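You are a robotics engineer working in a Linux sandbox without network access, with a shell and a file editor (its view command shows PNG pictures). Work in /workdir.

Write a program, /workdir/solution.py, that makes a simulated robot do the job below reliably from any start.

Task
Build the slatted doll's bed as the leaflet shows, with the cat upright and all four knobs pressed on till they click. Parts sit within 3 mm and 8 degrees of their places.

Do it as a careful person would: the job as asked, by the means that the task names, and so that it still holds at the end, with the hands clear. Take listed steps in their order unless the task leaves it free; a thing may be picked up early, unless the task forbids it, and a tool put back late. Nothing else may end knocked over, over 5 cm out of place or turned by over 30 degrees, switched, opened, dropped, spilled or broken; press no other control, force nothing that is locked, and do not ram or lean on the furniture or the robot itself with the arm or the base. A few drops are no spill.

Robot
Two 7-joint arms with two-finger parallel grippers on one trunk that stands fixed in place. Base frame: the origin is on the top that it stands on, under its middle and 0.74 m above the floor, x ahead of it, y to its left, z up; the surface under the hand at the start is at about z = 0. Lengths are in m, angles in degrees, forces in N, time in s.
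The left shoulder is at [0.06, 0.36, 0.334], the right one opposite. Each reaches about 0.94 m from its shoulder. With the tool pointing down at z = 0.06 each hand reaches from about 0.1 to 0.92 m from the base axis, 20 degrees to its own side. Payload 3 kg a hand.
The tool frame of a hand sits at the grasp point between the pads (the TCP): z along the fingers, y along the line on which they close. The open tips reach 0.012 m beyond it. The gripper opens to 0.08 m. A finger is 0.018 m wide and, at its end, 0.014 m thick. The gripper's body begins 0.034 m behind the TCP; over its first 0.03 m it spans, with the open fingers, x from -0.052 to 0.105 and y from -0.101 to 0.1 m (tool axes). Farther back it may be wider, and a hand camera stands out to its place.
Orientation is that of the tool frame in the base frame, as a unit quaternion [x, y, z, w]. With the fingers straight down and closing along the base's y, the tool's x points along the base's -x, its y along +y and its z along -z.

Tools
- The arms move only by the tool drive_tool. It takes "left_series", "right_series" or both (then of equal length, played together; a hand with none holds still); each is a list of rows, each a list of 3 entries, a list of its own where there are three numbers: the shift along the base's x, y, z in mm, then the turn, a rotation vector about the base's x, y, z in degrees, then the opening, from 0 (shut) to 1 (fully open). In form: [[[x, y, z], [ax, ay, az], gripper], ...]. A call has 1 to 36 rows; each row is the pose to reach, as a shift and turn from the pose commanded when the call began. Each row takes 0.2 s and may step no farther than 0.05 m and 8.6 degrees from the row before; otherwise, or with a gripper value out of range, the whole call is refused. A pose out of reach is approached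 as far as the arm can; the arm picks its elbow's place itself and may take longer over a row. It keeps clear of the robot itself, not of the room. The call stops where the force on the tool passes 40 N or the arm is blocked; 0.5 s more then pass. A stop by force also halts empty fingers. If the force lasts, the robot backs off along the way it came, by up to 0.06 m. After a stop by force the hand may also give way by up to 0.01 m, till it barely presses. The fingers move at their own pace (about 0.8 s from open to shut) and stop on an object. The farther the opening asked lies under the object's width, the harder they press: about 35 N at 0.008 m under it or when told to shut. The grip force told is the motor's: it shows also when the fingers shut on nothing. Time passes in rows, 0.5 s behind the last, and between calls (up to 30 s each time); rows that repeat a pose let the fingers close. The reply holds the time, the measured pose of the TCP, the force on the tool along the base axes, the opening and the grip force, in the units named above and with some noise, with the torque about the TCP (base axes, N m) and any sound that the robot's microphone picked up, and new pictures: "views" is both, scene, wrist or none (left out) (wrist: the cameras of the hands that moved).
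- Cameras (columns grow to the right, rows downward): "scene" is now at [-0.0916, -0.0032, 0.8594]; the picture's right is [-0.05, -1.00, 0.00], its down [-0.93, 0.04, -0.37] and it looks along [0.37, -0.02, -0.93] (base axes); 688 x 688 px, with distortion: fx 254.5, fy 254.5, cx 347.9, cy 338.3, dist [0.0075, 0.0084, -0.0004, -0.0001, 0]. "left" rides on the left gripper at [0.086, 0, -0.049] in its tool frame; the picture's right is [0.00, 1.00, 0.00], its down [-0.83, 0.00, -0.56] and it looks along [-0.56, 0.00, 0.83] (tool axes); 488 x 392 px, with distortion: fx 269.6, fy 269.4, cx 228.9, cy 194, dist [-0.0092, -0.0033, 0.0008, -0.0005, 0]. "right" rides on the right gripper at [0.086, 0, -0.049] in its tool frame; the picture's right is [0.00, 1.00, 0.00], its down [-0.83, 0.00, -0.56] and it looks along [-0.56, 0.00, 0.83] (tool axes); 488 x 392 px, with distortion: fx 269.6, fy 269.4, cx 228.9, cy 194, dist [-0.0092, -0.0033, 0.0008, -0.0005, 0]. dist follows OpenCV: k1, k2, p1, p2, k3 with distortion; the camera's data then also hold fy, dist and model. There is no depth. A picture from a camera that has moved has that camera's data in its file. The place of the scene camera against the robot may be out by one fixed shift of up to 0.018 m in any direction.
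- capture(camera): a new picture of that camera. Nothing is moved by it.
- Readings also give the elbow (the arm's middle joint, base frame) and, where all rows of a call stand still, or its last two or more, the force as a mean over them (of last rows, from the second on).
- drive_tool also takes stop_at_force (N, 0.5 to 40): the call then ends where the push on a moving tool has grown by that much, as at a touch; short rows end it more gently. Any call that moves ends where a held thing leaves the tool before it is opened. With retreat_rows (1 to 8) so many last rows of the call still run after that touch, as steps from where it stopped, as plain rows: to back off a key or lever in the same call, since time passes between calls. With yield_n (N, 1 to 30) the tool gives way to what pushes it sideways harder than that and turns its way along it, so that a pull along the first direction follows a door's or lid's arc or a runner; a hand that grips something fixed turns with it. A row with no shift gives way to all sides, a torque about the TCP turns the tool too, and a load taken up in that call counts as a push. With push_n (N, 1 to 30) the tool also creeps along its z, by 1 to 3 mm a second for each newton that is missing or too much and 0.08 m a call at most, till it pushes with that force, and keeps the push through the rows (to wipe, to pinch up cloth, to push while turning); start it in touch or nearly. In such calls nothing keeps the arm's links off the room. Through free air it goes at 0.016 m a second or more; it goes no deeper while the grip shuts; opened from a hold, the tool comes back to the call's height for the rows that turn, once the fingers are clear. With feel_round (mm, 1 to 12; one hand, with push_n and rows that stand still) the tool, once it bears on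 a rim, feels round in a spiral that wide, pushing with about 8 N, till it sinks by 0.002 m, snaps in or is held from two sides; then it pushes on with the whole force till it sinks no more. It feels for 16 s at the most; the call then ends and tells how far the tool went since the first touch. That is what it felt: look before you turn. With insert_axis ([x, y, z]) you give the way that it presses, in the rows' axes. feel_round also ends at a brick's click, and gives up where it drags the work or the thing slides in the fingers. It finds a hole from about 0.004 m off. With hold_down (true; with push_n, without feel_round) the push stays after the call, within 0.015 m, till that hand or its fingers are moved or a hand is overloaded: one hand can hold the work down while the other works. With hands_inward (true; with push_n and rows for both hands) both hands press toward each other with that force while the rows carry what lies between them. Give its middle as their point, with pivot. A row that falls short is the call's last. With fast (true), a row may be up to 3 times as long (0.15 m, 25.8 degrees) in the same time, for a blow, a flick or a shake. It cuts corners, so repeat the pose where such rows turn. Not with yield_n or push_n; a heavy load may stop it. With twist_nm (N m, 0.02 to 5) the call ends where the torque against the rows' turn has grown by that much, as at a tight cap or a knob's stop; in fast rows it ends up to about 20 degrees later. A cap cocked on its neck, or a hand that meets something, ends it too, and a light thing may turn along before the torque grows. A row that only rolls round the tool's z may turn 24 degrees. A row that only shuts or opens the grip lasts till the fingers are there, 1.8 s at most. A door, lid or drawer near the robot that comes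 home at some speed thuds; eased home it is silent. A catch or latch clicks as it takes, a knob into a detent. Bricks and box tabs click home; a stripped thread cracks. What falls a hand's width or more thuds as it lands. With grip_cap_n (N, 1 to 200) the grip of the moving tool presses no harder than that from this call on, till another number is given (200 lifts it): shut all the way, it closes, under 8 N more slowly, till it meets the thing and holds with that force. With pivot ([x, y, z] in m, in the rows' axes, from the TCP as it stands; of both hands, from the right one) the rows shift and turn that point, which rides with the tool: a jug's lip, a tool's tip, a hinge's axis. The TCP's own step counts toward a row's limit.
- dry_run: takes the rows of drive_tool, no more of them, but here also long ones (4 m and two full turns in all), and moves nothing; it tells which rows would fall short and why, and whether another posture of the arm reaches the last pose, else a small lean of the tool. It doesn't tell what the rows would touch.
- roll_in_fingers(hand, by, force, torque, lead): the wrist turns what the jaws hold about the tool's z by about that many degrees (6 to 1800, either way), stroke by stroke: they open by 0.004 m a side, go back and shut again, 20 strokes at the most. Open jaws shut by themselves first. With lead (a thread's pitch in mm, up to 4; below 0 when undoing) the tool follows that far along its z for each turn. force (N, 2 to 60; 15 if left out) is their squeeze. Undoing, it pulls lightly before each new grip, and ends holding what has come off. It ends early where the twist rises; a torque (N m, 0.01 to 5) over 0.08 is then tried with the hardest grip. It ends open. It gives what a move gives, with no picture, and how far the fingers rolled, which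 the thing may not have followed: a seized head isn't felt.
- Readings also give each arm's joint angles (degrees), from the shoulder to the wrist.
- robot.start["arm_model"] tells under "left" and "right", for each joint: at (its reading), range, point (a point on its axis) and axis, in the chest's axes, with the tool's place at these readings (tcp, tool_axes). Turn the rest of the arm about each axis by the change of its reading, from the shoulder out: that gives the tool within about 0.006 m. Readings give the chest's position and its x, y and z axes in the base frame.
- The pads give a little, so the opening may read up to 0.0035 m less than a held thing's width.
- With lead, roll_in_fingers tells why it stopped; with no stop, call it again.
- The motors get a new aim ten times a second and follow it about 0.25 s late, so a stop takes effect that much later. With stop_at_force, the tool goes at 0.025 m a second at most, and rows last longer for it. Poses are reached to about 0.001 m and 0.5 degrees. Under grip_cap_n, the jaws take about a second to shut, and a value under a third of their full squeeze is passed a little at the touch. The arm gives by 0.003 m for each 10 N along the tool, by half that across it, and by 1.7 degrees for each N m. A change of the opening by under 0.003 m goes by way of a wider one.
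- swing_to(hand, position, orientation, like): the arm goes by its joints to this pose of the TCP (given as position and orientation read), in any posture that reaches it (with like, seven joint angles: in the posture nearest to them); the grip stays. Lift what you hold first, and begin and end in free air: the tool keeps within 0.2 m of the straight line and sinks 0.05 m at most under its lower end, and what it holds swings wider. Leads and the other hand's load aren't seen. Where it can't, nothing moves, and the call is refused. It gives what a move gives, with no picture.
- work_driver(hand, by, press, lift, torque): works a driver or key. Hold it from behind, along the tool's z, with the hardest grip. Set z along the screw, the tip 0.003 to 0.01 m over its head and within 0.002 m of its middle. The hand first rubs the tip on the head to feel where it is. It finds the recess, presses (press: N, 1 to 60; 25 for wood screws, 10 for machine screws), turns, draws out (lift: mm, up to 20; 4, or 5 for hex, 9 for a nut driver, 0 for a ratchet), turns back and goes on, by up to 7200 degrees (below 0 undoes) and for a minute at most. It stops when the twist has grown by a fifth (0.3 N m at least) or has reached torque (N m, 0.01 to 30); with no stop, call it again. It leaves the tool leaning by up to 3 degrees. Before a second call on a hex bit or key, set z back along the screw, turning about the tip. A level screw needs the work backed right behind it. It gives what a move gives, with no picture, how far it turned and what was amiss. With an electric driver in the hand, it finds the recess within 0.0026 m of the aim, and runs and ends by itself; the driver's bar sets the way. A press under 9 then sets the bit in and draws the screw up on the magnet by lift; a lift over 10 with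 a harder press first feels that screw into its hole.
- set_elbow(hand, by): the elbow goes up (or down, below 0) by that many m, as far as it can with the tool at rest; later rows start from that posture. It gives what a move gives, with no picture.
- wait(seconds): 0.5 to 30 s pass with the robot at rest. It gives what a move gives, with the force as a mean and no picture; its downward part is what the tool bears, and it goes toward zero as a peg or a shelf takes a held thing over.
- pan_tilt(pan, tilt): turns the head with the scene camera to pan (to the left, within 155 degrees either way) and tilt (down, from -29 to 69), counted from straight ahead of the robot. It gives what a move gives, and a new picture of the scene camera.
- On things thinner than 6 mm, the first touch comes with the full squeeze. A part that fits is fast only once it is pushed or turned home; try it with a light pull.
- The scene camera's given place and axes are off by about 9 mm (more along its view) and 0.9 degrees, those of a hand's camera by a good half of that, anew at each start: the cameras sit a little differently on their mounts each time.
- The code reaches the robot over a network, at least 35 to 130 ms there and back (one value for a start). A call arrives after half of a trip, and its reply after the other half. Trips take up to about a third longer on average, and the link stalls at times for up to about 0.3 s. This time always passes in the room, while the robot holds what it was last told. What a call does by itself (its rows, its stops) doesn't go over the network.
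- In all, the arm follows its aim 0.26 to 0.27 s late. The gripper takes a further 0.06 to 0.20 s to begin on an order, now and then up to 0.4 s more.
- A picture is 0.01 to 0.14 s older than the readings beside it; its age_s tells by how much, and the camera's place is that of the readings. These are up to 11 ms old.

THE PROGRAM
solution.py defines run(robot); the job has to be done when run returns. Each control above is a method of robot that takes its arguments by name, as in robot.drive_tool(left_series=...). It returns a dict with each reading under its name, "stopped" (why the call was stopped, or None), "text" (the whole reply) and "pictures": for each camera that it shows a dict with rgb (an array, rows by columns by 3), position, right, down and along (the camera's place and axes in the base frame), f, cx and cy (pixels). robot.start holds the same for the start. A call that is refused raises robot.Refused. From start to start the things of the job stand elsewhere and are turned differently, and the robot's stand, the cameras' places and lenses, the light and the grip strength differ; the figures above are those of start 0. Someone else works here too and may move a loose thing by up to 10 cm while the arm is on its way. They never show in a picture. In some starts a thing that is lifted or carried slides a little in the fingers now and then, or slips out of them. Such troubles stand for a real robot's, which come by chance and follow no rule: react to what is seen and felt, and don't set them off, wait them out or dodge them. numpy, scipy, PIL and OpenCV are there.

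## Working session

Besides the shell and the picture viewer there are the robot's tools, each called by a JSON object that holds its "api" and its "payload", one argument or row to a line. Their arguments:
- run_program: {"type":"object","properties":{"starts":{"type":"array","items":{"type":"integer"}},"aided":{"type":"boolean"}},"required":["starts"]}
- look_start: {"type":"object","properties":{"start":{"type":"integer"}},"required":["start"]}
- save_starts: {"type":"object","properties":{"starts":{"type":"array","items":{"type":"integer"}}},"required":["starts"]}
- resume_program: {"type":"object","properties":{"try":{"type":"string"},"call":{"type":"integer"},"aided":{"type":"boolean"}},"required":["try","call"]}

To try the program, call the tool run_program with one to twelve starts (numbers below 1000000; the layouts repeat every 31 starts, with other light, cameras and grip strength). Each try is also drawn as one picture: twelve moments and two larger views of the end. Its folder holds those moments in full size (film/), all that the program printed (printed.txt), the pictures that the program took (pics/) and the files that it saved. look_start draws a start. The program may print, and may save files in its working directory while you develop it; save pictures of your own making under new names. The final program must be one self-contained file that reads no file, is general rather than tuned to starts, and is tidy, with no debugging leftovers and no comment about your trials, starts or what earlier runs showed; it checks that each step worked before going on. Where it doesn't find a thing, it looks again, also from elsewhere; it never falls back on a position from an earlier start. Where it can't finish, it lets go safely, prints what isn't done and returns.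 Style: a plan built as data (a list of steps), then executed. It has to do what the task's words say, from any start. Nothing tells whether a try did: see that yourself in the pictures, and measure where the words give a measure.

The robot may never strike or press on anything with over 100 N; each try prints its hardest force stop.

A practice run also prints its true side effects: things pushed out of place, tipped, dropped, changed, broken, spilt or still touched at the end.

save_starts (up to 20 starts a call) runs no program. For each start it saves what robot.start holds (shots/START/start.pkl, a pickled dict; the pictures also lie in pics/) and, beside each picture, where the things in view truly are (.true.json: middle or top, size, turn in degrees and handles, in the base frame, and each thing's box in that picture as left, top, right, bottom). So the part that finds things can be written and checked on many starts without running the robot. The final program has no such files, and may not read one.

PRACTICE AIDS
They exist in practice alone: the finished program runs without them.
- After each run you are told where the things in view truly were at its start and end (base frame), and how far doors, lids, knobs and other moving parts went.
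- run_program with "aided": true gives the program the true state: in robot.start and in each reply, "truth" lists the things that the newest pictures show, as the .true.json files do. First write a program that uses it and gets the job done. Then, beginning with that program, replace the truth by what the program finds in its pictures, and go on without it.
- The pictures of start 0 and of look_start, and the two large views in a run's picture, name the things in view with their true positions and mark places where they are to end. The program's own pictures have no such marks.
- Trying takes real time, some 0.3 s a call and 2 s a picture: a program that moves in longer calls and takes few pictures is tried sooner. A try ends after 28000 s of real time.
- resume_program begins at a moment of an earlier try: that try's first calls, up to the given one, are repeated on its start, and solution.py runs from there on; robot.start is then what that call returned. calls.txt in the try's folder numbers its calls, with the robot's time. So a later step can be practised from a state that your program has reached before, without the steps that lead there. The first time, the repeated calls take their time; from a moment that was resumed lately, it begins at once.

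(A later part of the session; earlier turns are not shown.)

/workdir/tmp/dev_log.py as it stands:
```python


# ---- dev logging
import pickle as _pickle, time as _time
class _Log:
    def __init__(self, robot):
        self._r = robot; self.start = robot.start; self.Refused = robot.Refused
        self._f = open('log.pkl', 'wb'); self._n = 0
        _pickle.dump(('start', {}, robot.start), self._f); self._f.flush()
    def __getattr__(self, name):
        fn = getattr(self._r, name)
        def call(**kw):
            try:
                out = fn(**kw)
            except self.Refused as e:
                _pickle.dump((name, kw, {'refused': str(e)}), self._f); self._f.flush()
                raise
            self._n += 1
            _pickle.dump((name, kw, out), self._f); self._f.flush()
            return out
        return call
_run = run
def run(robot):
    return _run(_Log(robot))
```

```bash
cd /workdir; cut -c1-330 $(ls -d runs/* | tail -1)/printed.txt | grep -v "^right \[" 
```

```text
swing left [0.42 0.45 0.36] err [ 0.6 -1.  -0.1] [0. 0. 0.] [-14.1 -32.8   0.2 146.3   0.1  66.5 -14. ] [-13.9578 -32.8328  -0.0697 146.3015  -0.0412  66.5313 -14.    ] None 2.1
swing right [ 0.3458 -0.217   0.1135] err [-0.4795  0.1194 -0.2   ] [-0.   -0.11  0.3 ] [ 23.4  -9.    3.8 170.7   1.8  18.1  25.4] [ 24.3311  -8.9575   2.6389 170.594    1.3042  18.3587  26.    ] None 1.9
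  fix [-0.38  0.11 -0.1 ] [ 0.11 -0.   -0.16]
  fix [ 0.32  0.41 -0.2 ] [-0.34  0.    0.41]
  fix [0.62 1.31 0.  ] [ 0.11 -0.   -0.04]
  shut [ 0.42  0.31 -0.1 ] F [-0.4, 0.7, 0.2] [0.02, 0.0, 0.01] w 0.0192 34.7 dt1.6 []
  lift [ -1.98   2.61 101.2 ] F [-0.2, -0.8, -0.6] [-0.04, -0.01, -0.02] w 0.0192 35.3 dt2.0 []
swing right [ 0.3108 -0.0087  0.12  ] err [ 0.0194 -0.0295  0.    ] [0.   0.   0.17] [ 50.1   4.8   4.2 150.6  -0.8  24.6  58.1] [ 52.6381   4.8508   1.7793 150.5741  -0.3617  24.5778  58.    ] None 3.1000000000000014
offset 0 0
  fix [0.92 0.67 0.3 ] [ 0.    0.   -0.29]
  fix [-0.28 -0.13  0.2 ] [0.   0.   0.17]
  fix [ 1.02 -0.43 -1.  ] [0.   0.   0.17]
  down [ 1.02 -0.53 -8.3 ] F [0.3, 0.8, 0.0] [-0.01, 0.04, -0.03] w 0.0192 34.9 dt3.3 ["stopped in row 13 (right hand): the force on the tool changed by as much as was asked; the commanded pose now lies on the row's line, as far along as the tool got"]
  rest [ 1.02 -0.43 -8.3 ] F [-0.1, 0.3, 0.5] [0.01, 0.0, 0.02] w 0.0192 35.0 dt1.1 []
offset 0.6 0
  fix [-1.25 -0.23  0.6 ] [-0.01 -0.34  0.05]
  fix [-0.35 -0.43 -0.1 ] [0.01 0.23 0.05]
  fix [-0.55 -0.33 -0.2 ] [-0.01 -0.34  0.05]
  down [-0.55 -0.23 -8.3 ] F [1.5, 0.1, -0.3] [-0.02, -0.02, -0.04] w 0.0192 34.6 dt3.2 ["stopped in row 13 (right hand): the force on the tool changed by as much as was asked; the commanded pose now lies on the row's line, as far along as the tool got"]
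  rest [-0.55 -0.23 -8.3 ] F [0.5, -0.6, -0.3] [0.02, -0.04, 0.01] w 0.0192 34.3 dt1.1 []
offset -0.6 0
  fix [ 0.59 -0.43  0.2 ] [ 0.01  0.23 -0.06]
  fix [-0.21 -0.13  0.1 ] [-0.01 -0.23  0.05]
  fix [-0.11 -0.23  0.  ] [-0.01 -0.23  0.05]
  down [ 0.99 -0.43 -3.  ] F [-0.3, 0.6, 0.5] [-0.02, -0.02, 0.02] w 0.0192 35.1 dt2.0 ["stopped in row 7 (right hand): the force on the tool changed by as much as was asked; the commanded pose now lies on the row's line, as far along as the tool got"]
  rest [ 0.99 -0.43 -2.6 ] F [-0.9, 0.1, 1.0] [-0.01, -0.07, -0.03] w 0.0192 35.4 dt1.1 []
offset 1.1 0
  fix [0.38 0.37 0.  ] [-0.35 -0.1   0.4 ]
  fix [-0.72  0.17 -0.3 ] [ 0.11 -0.12 -0.06]
  fix [ 0.88 -1.03  0.6 ] [ 0.13  0.45 -0.18]
  down [-0.12 -0.43 -3.9 ] F [-0.1, 1.1, 0.2] [0.04, 0.0, 0.01] w 0.0192 34.7 dt2.1 ["stopped in row 8 (right hand): the force on the tool changed by as much as was asked; the commanded pose now lies on the row's line, as far along as the tool got"]
  rest [-0.12 -0.93 -3.6 ] F [0.3, 2.4, 0.0] [0.02, -0.03, 0.05] w 0.0192 34.9 dt1.2 []
offset -1.1 0
  fix [-0.64  0.07 -0.4 ] [-0.23 -0.11  0.4 ]
  fix [0.26 0.07 0.8 ] [-0.23 -0.11 -0.18]
  fix [-0.84 -0.03  0.6 ] [ 0.34 -0.12 -0.18]
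  down [-0.64  0.37 -2.2 ] F [0.6, 0.3, 0.5] [0.02, -0.07, -0.01] w 0.0192 34.6 dt2.0 ["stopped in row 7 (right hand): the force on the tool changed by as much as was asked; the commanded pose now lies on the row's line, as far along as the tool got"]
  rest [-0.24  0.27 -1.8 ] F [0.3, 0.7, 1.7] [0.0, -0.09, -0.03] w 0.0192 35.1 dt1.1 []
offset 1.8 0
  fix [ 0.72 -0.03 -0.2 ] [ 0.23 -0.01 -0.06]
  fix [-0.28 -0.03 -0.4 ] [ 0.23 -0.01 -0.18]
  fix [-0.28 -0.83  0.6 ] [-0.34  0.01 -0.06]
  down [ 0.72 -0.73 -3.1 ] F [-0.1, 0.6, -1.2] [0.0, -0.02, -0.01] w 0.0192 35.0 dt2.3 ["stopped in row 9 (right hand): the force on the tool changed by as much as was asked; the commanded pose now lies on the row's line, as far along as the tool got"]
  rest [ 0.72 -1.23 -2.8 ] F [1.1, 2.4, 1.1] [0.02, -0.01, 0.0] w 0.0192 35.1 dt1.2 []
offset 0 0.6
  fix [ 0.52  0.2  -0.4 ] [-0.12 -0.11  0.28]
  fix [-0.48  0.3   0.7 ] [-0.12 -0.11 -0.29]
  fix [-0.28 -0.3  -0.1 ] [ 0.34 -0.12 -0.29]
  down [ 0.12 -0.6  -2.8 ] F [1.5, 0.1, -0.2] [-0.02, -0.02, 0.01] w 0.0192 34.7 dt2.0 ["stopped in row 7 (right hand): the force on the tool changed by as much as was asked; the commanded pose now lies on the row's line, as far along as the tool got"]
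  rest [ 0.12 -0.5  -2.7 ] F [-0.4, -2.9, 0.6] [-0.01, -0.06, -0.14] w 0.0192 34.8 dt1.1 []
offset 0 -0.6
  fix [ 0.22 -0.26 -0.4 ] [-0.11  0.    0.28]
  fix [ 0.52  0.94 -0.4 ] [-0.11  0.   -0.29]
  fix [ 0.32 -0.26  0.6 ] [ 0.46 -0.01  0.28]
  down [ 0.52  0.14 -2.5 ] F [0.2, 0.1, 0.0] [0.01, 0.0, 0.05] w 0.0192 34.7 dt2.0 ["stopped in row 7 (right hand): the force on the tool changed by as much as was asked; the commanded pose now lies on the row's line, as far along as the tool got"]
  rest [ 0.72  0.14 -2.2 ] F [0.1, 0.2, 2.3] [-0.03, -0.13, -0.01] w 0.0192 35.3 dt1.1 []
offset 0 1.1
  fix [-0.38 -0.17 -0.9 ] [ 0.    0.11 -0.18]
  fix [-0.18 -0.17  0.  ] [0.   0.11 0.28]
  fix [-0.48  0.83 -0.1 ] [-0.01 -0.46 -0.18]
  down [-0.48 -0.07 -2.4 ] F [0.9, -0.2, 0.8] [0.01, 0.05, 0.08] w 0.0192 35.4 dt2.0 ["stopped in row 7 (right hand): the force on the tool changed by as much as was asked; the commanded pose now lies on the row's line, as far along as the tool got"]
  rest [-0.58 -0.07 -2.4 ] F [0.0, -0.7, 0.9] [-0.01, 0.06, 0.05] w 0.0192 35.0 dt1.1 []
offset 0 -1.1
  fix [-0.18 -0.59 -0.8 ] [-0.01 -0.23  0.4 ]
  fix [-0.08 -0.69  0.  ] [ 0.01  0.23 -0.18]
  fix [-0.78 -0.29  0.2 ] [-0.01 -0.34 -0.18]
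  down [ 0.22  0.71 -2.4 ] F [-0.1, 0.2, 0.5] [0.01, 0.05, 0.0] w 0.0192 34.6 dt2.1 ["stopped in row 8 (right hand): the force on the tool changed by as much as was asked; the commanded pose now lies on the row's line, as far along as the tool got"]
  rest [ 0.22  0.71 -2.3 ] F [-0.5, 0.1, -0.2] [0.02, 0.04, 0.0] w 0.0192 35.3 dt1.2 []
offset 0 1.8
  fix [-0.28 -0.33  0.5 ] [ 0.01  0.23 -0.18]
  fix [ 0.22  0.17 -0.8 ] [-0.01 -0.34 -0.18]
  fix [ 0.42 -0.03  0.  ] [0.01 0.23 0.4 ]
  down [-0.58  1.27 -2.2 ] F [0.3, -0.2, 1.1] [0.01, -0.07, -0.02] w 0.0192 34.6 dt1.7 ["stopped in row 6 (right hand): the force on the tool changed by as much as was asked; the commanded pose now lies on the row's line, as far along as the tool got"]
  rest [-0.58  1.27 -2.2 ] F [0.0, -0.6, 0.9] [-0.01, -0.1, 0.04] w 0.0192 35.0 dt1.2 []
feel offset 1.8 0
  fix [-0.38 -1.03  0.5 ] [ 0.    0.11 -0.18]
  fix [-0.48  0.27 -0.6 ] [-0.01 -0.46  0.4 ]
  fix [ 0.62 -0.13  0.4 ] [ 0.    0.11 -0.18]
  feel [-2.38  0.97 -9.4 ] F [-1.2, -0.5, 4.1] [-0.01, 0.04, 0.11] w 0.0192 34.9 dt18.0 ['the right tool went since the first touch: [-0.003, 0.001, -0.0009]']
  rest [-2.38  0.97 -9.4 ] F [-1.3, 1.7, 3.3] [-0.02, 0.01, 0.08] w 0.0192 35.5 dt1.2 []
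  up [-1.88 -0.33  5.8 ] F [0.2, 0.2, 0.0] [0.01, -0.03, -0.04] w 0.0192 35.0 dt1.5 []
feel offset 1.5 1.5
  fix [-0.59  0.45  0.9 ] [0.01 0.23 0.05]
  fix [-0.49 -0.45 -0.2 ] [0.01 0.23 0.05]
  fix [ 0.41 -0.55 -0.3 ] [ 0.11 -0.23  0.05]
  feel [-2.19  3.05 -6.3 ] F [-3.7, -4.1, 7.4] [-0.02, 0.0, 0.16] w 0.0192 35.2 dt17.4 ['the right tool went since the first touch: [-0.0031, 0.0027, -0.0031]']
  rest [-1.89  3.15 -6.3 ] F [-2.1, -5.3, 7.8] [-0.04, -0.06, 0.23] w 0.0192 35.2 dt1.1 []
  up [-1.79  3.15  6.6 ] F [-0.4, -0.1, 0.1] [-0.01, 0.0, -0.02] w 0.0192 35.4 dt1.6 []
  fix [-0.28  0.97  0.4 ] [-0.23  0.12 -0.18]
  fix [ 0.62 -0.23  0.3 ] [0.23 0.11 0.4 ]
  fix [-0.58 -0.43  0.1 ] [-0.24 -0.34 -0.18]
  down [-0.58  0.67 -5.1 ] F [0.6, -1.0, 0.2] [-0.01, -0.07, -0.02] w 0.0192 34.9 dt2.4 ["stopped in row 9 (right hand): the force on the tool changed by as much as was asked; the commanded pose now lies on the row's line, as far along as the tool got"]
  open [-0.58  0.67 -5.1 ] F [0.4, 1.3, 0.4] [0.0, 0.0, -0.01] w 0.027 0.1 dt1.4 []
  up [-0.78  0.17 95.1 ] F [0.3, 0.2, -0.4] [0.02, -0.03, -0.01] w 0.027 0.0 dt1.9 []
swing right [ 0.42 -0.3   0.3 ] err [ 0.  -0.1 -0.1] [-0.09 -0.07 -0.14] [ 11.1 -30.6  -1.6 153.8  -1.   56.7 -69.6] [ 10.5765 -30.5585  -1.0902 153.7264  -0.6622  56.8294 -70.    ] None 3.799999999999983
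refused it found no way there; nothing moved
swing right [ 0.42 -0.3   0.3 ] err [-0.2 -0.3 -0.4] [-0.23 -0.11 -0.11] [  9.5 -30.6   0.  153.8  -0.3  56.7   9.8] [ 10.5765 -30.5585  -1.0902 153.7264  -0.6622  56.8294  10.    ] None 2.700000000000017
```

```bash
cd /workdir && cat build.sh && ls -la . src tmp runs && cat src/a_head.py src/b_kin.py
```

```text
#!/bin/bash
# usage: build.sh exp FILE | dev | final
cd /workdir
case $1 in
 exp) cat src/[a-y]_*.py tmp/exp_base.py $2 tmp/dev_log.py 2>/dev/null | grep -v '^XXXX' > solution.py;;
esac
.:
total 64
drwxr-xr-x  8 agent agent  4096 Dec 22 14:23 .
drwxr-xr-x 22 root  root   4096 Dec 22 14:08 ..
-rwxr-xr-x  1 agent agent   186 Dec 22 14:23 build.sh
drwxr-xr-x  2 agent agent  4096 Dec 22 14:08 pics
drwxr-xr-x  7 agent agent  4096 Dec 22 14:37 runs
drwxr-xr-x 33 agent agent  4096 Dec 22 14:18 shots
-rw-r--r--  1 agent agent 24096 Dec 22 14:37 solution.py
drwxr-xr-x  2 agent agent  4096 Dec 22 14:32 src
drwxr-xr-x  3 agent agent  4096 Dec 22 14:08 start0
drwxr-xr-x  2 agent agent  4096 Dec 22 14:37 tmp

runs:
total 28
drwxr-xr-x 7 agent agent 4096 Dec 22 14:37 .
drwxr-xr-x 8 agent agent 4096 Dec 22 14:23 ..
drwxr-xr-x 3 agent agent 4096 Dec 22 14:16 002_start1
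drwxr-xr-x 4 agent agent 4096 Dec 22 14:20 004_start0
drwxr-xr-x 4 agent agent 4096 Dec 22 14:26 005_start0
drwxr-xr-x 4 agent agent 4096 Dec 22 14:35 006_start0
drwxr-xr-x 4 agent agent 4096 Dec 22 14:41 007_start0

src:
total 32
drwxr-xr-x 2 agent agent 4096 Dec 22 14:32 .
drwxr-xr-x 8 agent agent 4096 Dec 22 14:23 ..
-rw-r--r-- 1 agent agent 2425 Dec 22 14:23 a_head.py
-rw-r--r-- 1 agent agent 2863 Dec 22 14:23 b_kin.py
-rw-r--r-- 1 agent agent 6247 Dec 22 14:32 c_shape.py
-rw-r--r-- 1 agent agent 6508 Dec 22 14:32 d_view.py

tmp:
total 12408
drwxr-xr-x 2 agent agent    4096 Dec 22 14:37 .
drwxr-xr-x 8 agent agent    4096 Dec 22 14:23 ..
-rw-r--r-- 1 agent agent  649169 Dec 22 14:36 a.png
-rw-r--r-- 1 agent agent 2750497 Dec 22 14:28 b.png
-rw-r--r-- 1 agent agent    3070 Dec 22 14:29 ba0.py
-rw-r--r-- 1 agent agent    4392 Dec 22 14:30 ba1.py
-rw-r--r-- 1 agent agent     803 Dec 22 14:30 ba2.py
-rw-r--r-- 1 agent agent     695 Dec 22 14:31 ba3.py
-rw-r--r-- 1 agent agent     793 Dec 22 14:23 dev_log.py
-rw-r--r-- 1 agent agent    4781 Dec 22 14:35 dims.py
-rw-r--r-- 1 agent agent    1298 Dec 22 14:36 dims2.py
-rw-r--r-- 1 agent agent    1343 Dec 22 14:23 e1.py
-rw-r--r-- 1 agent agent    1179 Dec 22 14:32 e2.py
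-rw-r--r-- 1 agent agent    1502 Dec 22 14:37 e3.py
-rw-r--r-- 1 agent agent    3758 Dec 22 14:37 exp_base.py
-rw-r--r-- 1 agent agent    1120 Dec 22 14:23 k1.py
-rw-r--r-- 1 agent agent     371 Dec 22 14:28 lg.py
-rw-r--r-- 1 agent agent     576 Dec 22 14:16 ls.py
-rw-r--r-- 1 agent agent     467 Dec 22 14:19 ls2.py
-rw-r--r-- 1 agent agent     678 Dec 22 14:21 mont.py
-rw-r--r-- 1 agent agent 3569164 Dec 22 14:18 o0.png
-rw-r--r-- 1 agent agent 3585252 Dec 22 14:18 o1.png
-rw-r--r-- 1 agent agent 2045579 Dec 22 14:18 o2.png
-rw-r--r-- 1 agent agent    1024 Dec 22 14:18 ortho.py
-rw-r--r-- 1 agent agent    2277 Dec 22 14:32 vis.py
-rw-r--r-- 1 agent agent     264 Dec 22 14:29 x0.npy
"""Builds the slatted doll's bed with two arms, guided by the hand cameras and the force readings."""
import itertools

import cv2
import numpy as np
from scipy import ndimage
from scipy.optimize import least_squares
from scipy.spatial.transform import Rotation

HANDS = ("left", "right")
OTHER = {"left": "right", "right": "left"}
MM = 0.001


class Trouble(Exception):
    """A step did not go as planned."""


# ---------------------------------------------------------------- poses (4 x 4 matrices)

def pose(position=(0, 0, 0), axes=np.eye(3)):
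    out = np.eye(4)
    out[:3, :3], out[:3, 3] = axes, position
    return out


def shift(x=0.0, y=0.0, z=0.0):
    return pose((x, y, z))


def axes_about(axis, radians):
    """Rotation matrices about axis 0, 1 or 2, for one angle or an array of them."""
    radians = np.asarray(radians, float)
    i, j = (axis + 1) % 3, (axis + 2) % 3
    out = np.zeros(radians.shape + (3, 3))
    out[..., axis, axis] = 1
    out[..., i, i] = out[..., j, j] = np.cos(radians)
    out[..., j, i] = np.sin(radians)
    out[..., i, j] = -out[..., j, i]
    return out


def turn(axis, degrees):
    return pose(axes=axes_about("xyz".index(axis), np.radians(degrees)))


def twist(values):
    """The pose for a shift (m) and a rotation vector (radians)."""
    return pose(values[:3], cv2.Rodrigues(np.array(values[3:6], float))[0])


def inverse(a):
    return pose(-a[:3, :3].T @ a[:3, 3], a[:3, :3].T)


def apply(a, points):
    return np.asarray(points, float) @ a[:3, :3].T + a[:3, 3]


def unit(vectors):
    vectors = np.asarray(vectors, float)
    return vectors / np.maximum(np.linalg.norm(vectors, axis=-1, keepdims=True), 1e-12)


def difference(a, b):
    """The shift (m) and the rotation vector (degrees), in base axes, that take pose a to pose b."""
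    return b[:3, 3] - a[:3, 3], Rotation.from_matrix(b[:3, :3] @ a[:3, :3].T).as_rotvec(degrees=True)


def apart(a, b):
    """Distance (m) and angle (degrees) between two poses."""
    return tuple(float(np.linalg.norm(v)) for v in difference(a, b))


def between(a, b, share):
    step, spin = difference(a, b)
    return pose(a[:3, 3] + share * step, Rotation.from_rotvec(share * spin, degrees=True).as_matrix() @ a[:3, :3])


def yaw_of(a):
    return float(np.degrees(np.arctan2(a[1, 0], a[0, 0])))


def wrap(degrees, period=360.0):
    return (degrees + period / 2) % period - period / 2


DOWN = turn("y", 180)


# ---------------------------------------------------------------- the arms' geometry

SIDE = {"left": -1.0, "right": 1.0}
SHOULDER = {"left": np.array([0.06, 0.36, 0.334]), "right": np.array([0.06, -0.36, 0.334])}
UPPER_ARM = np.array([0.0825, 0, 0.316])
FOREARM = np.array([-0.0825, 0, 0.384])
WRIST_TO_TOOL = np.array([-0.088, 0, 0.207])
JOINT_LOW = np.array([-164.0, -99, -164, 6, -164, -33, -209])
JOINT_HIGH = np.array([164.0, 99, 164, 174, 164, 179, 119])


def forward(hand, joints):
    """Axes after each joint, elbow, wrist and tool point for rows of joint angles in degrees."""
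    q = np.radians(np.atleast_2d(joints))
    axes = []
    for k in range(7):
        own = axes_about(1, q[:, k]) if k % 2 else axes_about(2, SIDE[hand] * q[:, k])
        axes.append(axes[-1] @ own if axes else own)
    elbow = SHOULDER[hand] + axes[2] @ UPPER_ARM
    wrist = elbow + axes[3] @ FOREARM
    return axes, elbow, wrist, wrist + axes[5] @ WRIST_TO_TOOL


def tool_pose(hand, joints):
    axes, _, _, point = forward(hand, joints)
    return pose(point[0], axes[6][0])


def postures(hand, tool, step=4.0):
    """Rows of joint angles, within the joints' ranges, that put the tool at this pose."""
    side = SIDE[hand]
    q7 = np.radians(np.arange(JOINT_LOW[6] + 1, JOINT_HIGH[6], step))
    hand_axes = tool[:3, :3] @ axes_about(2, -side * q7)
    reach = tool[:3, 3] - hand_axes @ WRIST_TO_TOOL - SHOULDER[hand]
    upper, fore = np.linalg.norm(UPPER_ARM), np.linalg.norm(FOREARM)
    cosine = ((reach ** 2).sum(1) - upper ** 2 - fore ** 2) / (2 * upper * fore)
    q4 = np.arctan2(*UPPER_ARM[::2]) - np.arctan2(*FOREARM[::2]) + np.arccos(np.clip(cosine, -1, 1))
    in_forearm = axes_about(1, -q4) @ UPPER_ARM + FOREARM
    in_hand = np.einsum("nji,nj->ni", hand_axes, reach)
    sine = -in_hand[:, 1] / np.where(np.abs(in_forearm[:, 0]) < 1e-9, 1e-9, in_forearm[:, 0])
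    keep = (np.abs(cosine) < 1) & (np.abs(sine) <= 1)
    q7, q4, hand_axes, in_forearm, in_hand, sine = (
        np.concatenate([v[keep]] * 2) for v in (q7, q4, hand_axes, in_forearm, in_hand, sine))
    q5 = np.arcsin(sine)
    q5[len(q5) // 2:] = np.pi - q5[len(q5) // 2:]
    q6 = np.arctan2(in_forearm[:, 0] * np.cos(q5), in_forearm[:, 2]) - np.arctan2(in_hand[:, 0], in_hand[:, 2])
    arm = hand_axes @ axes_about(1, -q6) @ axes_about(2, -q5) @ axes_about(1, -q4)
    rows = []
    for lean in (1, -1):
        q1 = np.arctan2(lean * arm[:, 1, 2], lean * arm[:, 0, 2])
        q2 = lean * np.arccos(np.clip(arm[:, 2, 2], -1, 1))
        q3 = np.arctan2(lean * arm[:, 2, 1], -lean * arm[:, 2, 0])
        rows.append(np.degrees(np.stack([side * q1, q2, side * q3, q4, side * q5, q6, q7], 1)))
    rows = np.concatenate(rows)
    middle = (JOINT_LOW + JOINT_HIGH) / 2
    rows = wrap(rows - middle) + middle
    return rows[((rows > JOINT_LOW) & (rows < JOINT_HIGH)).all(1)]
```

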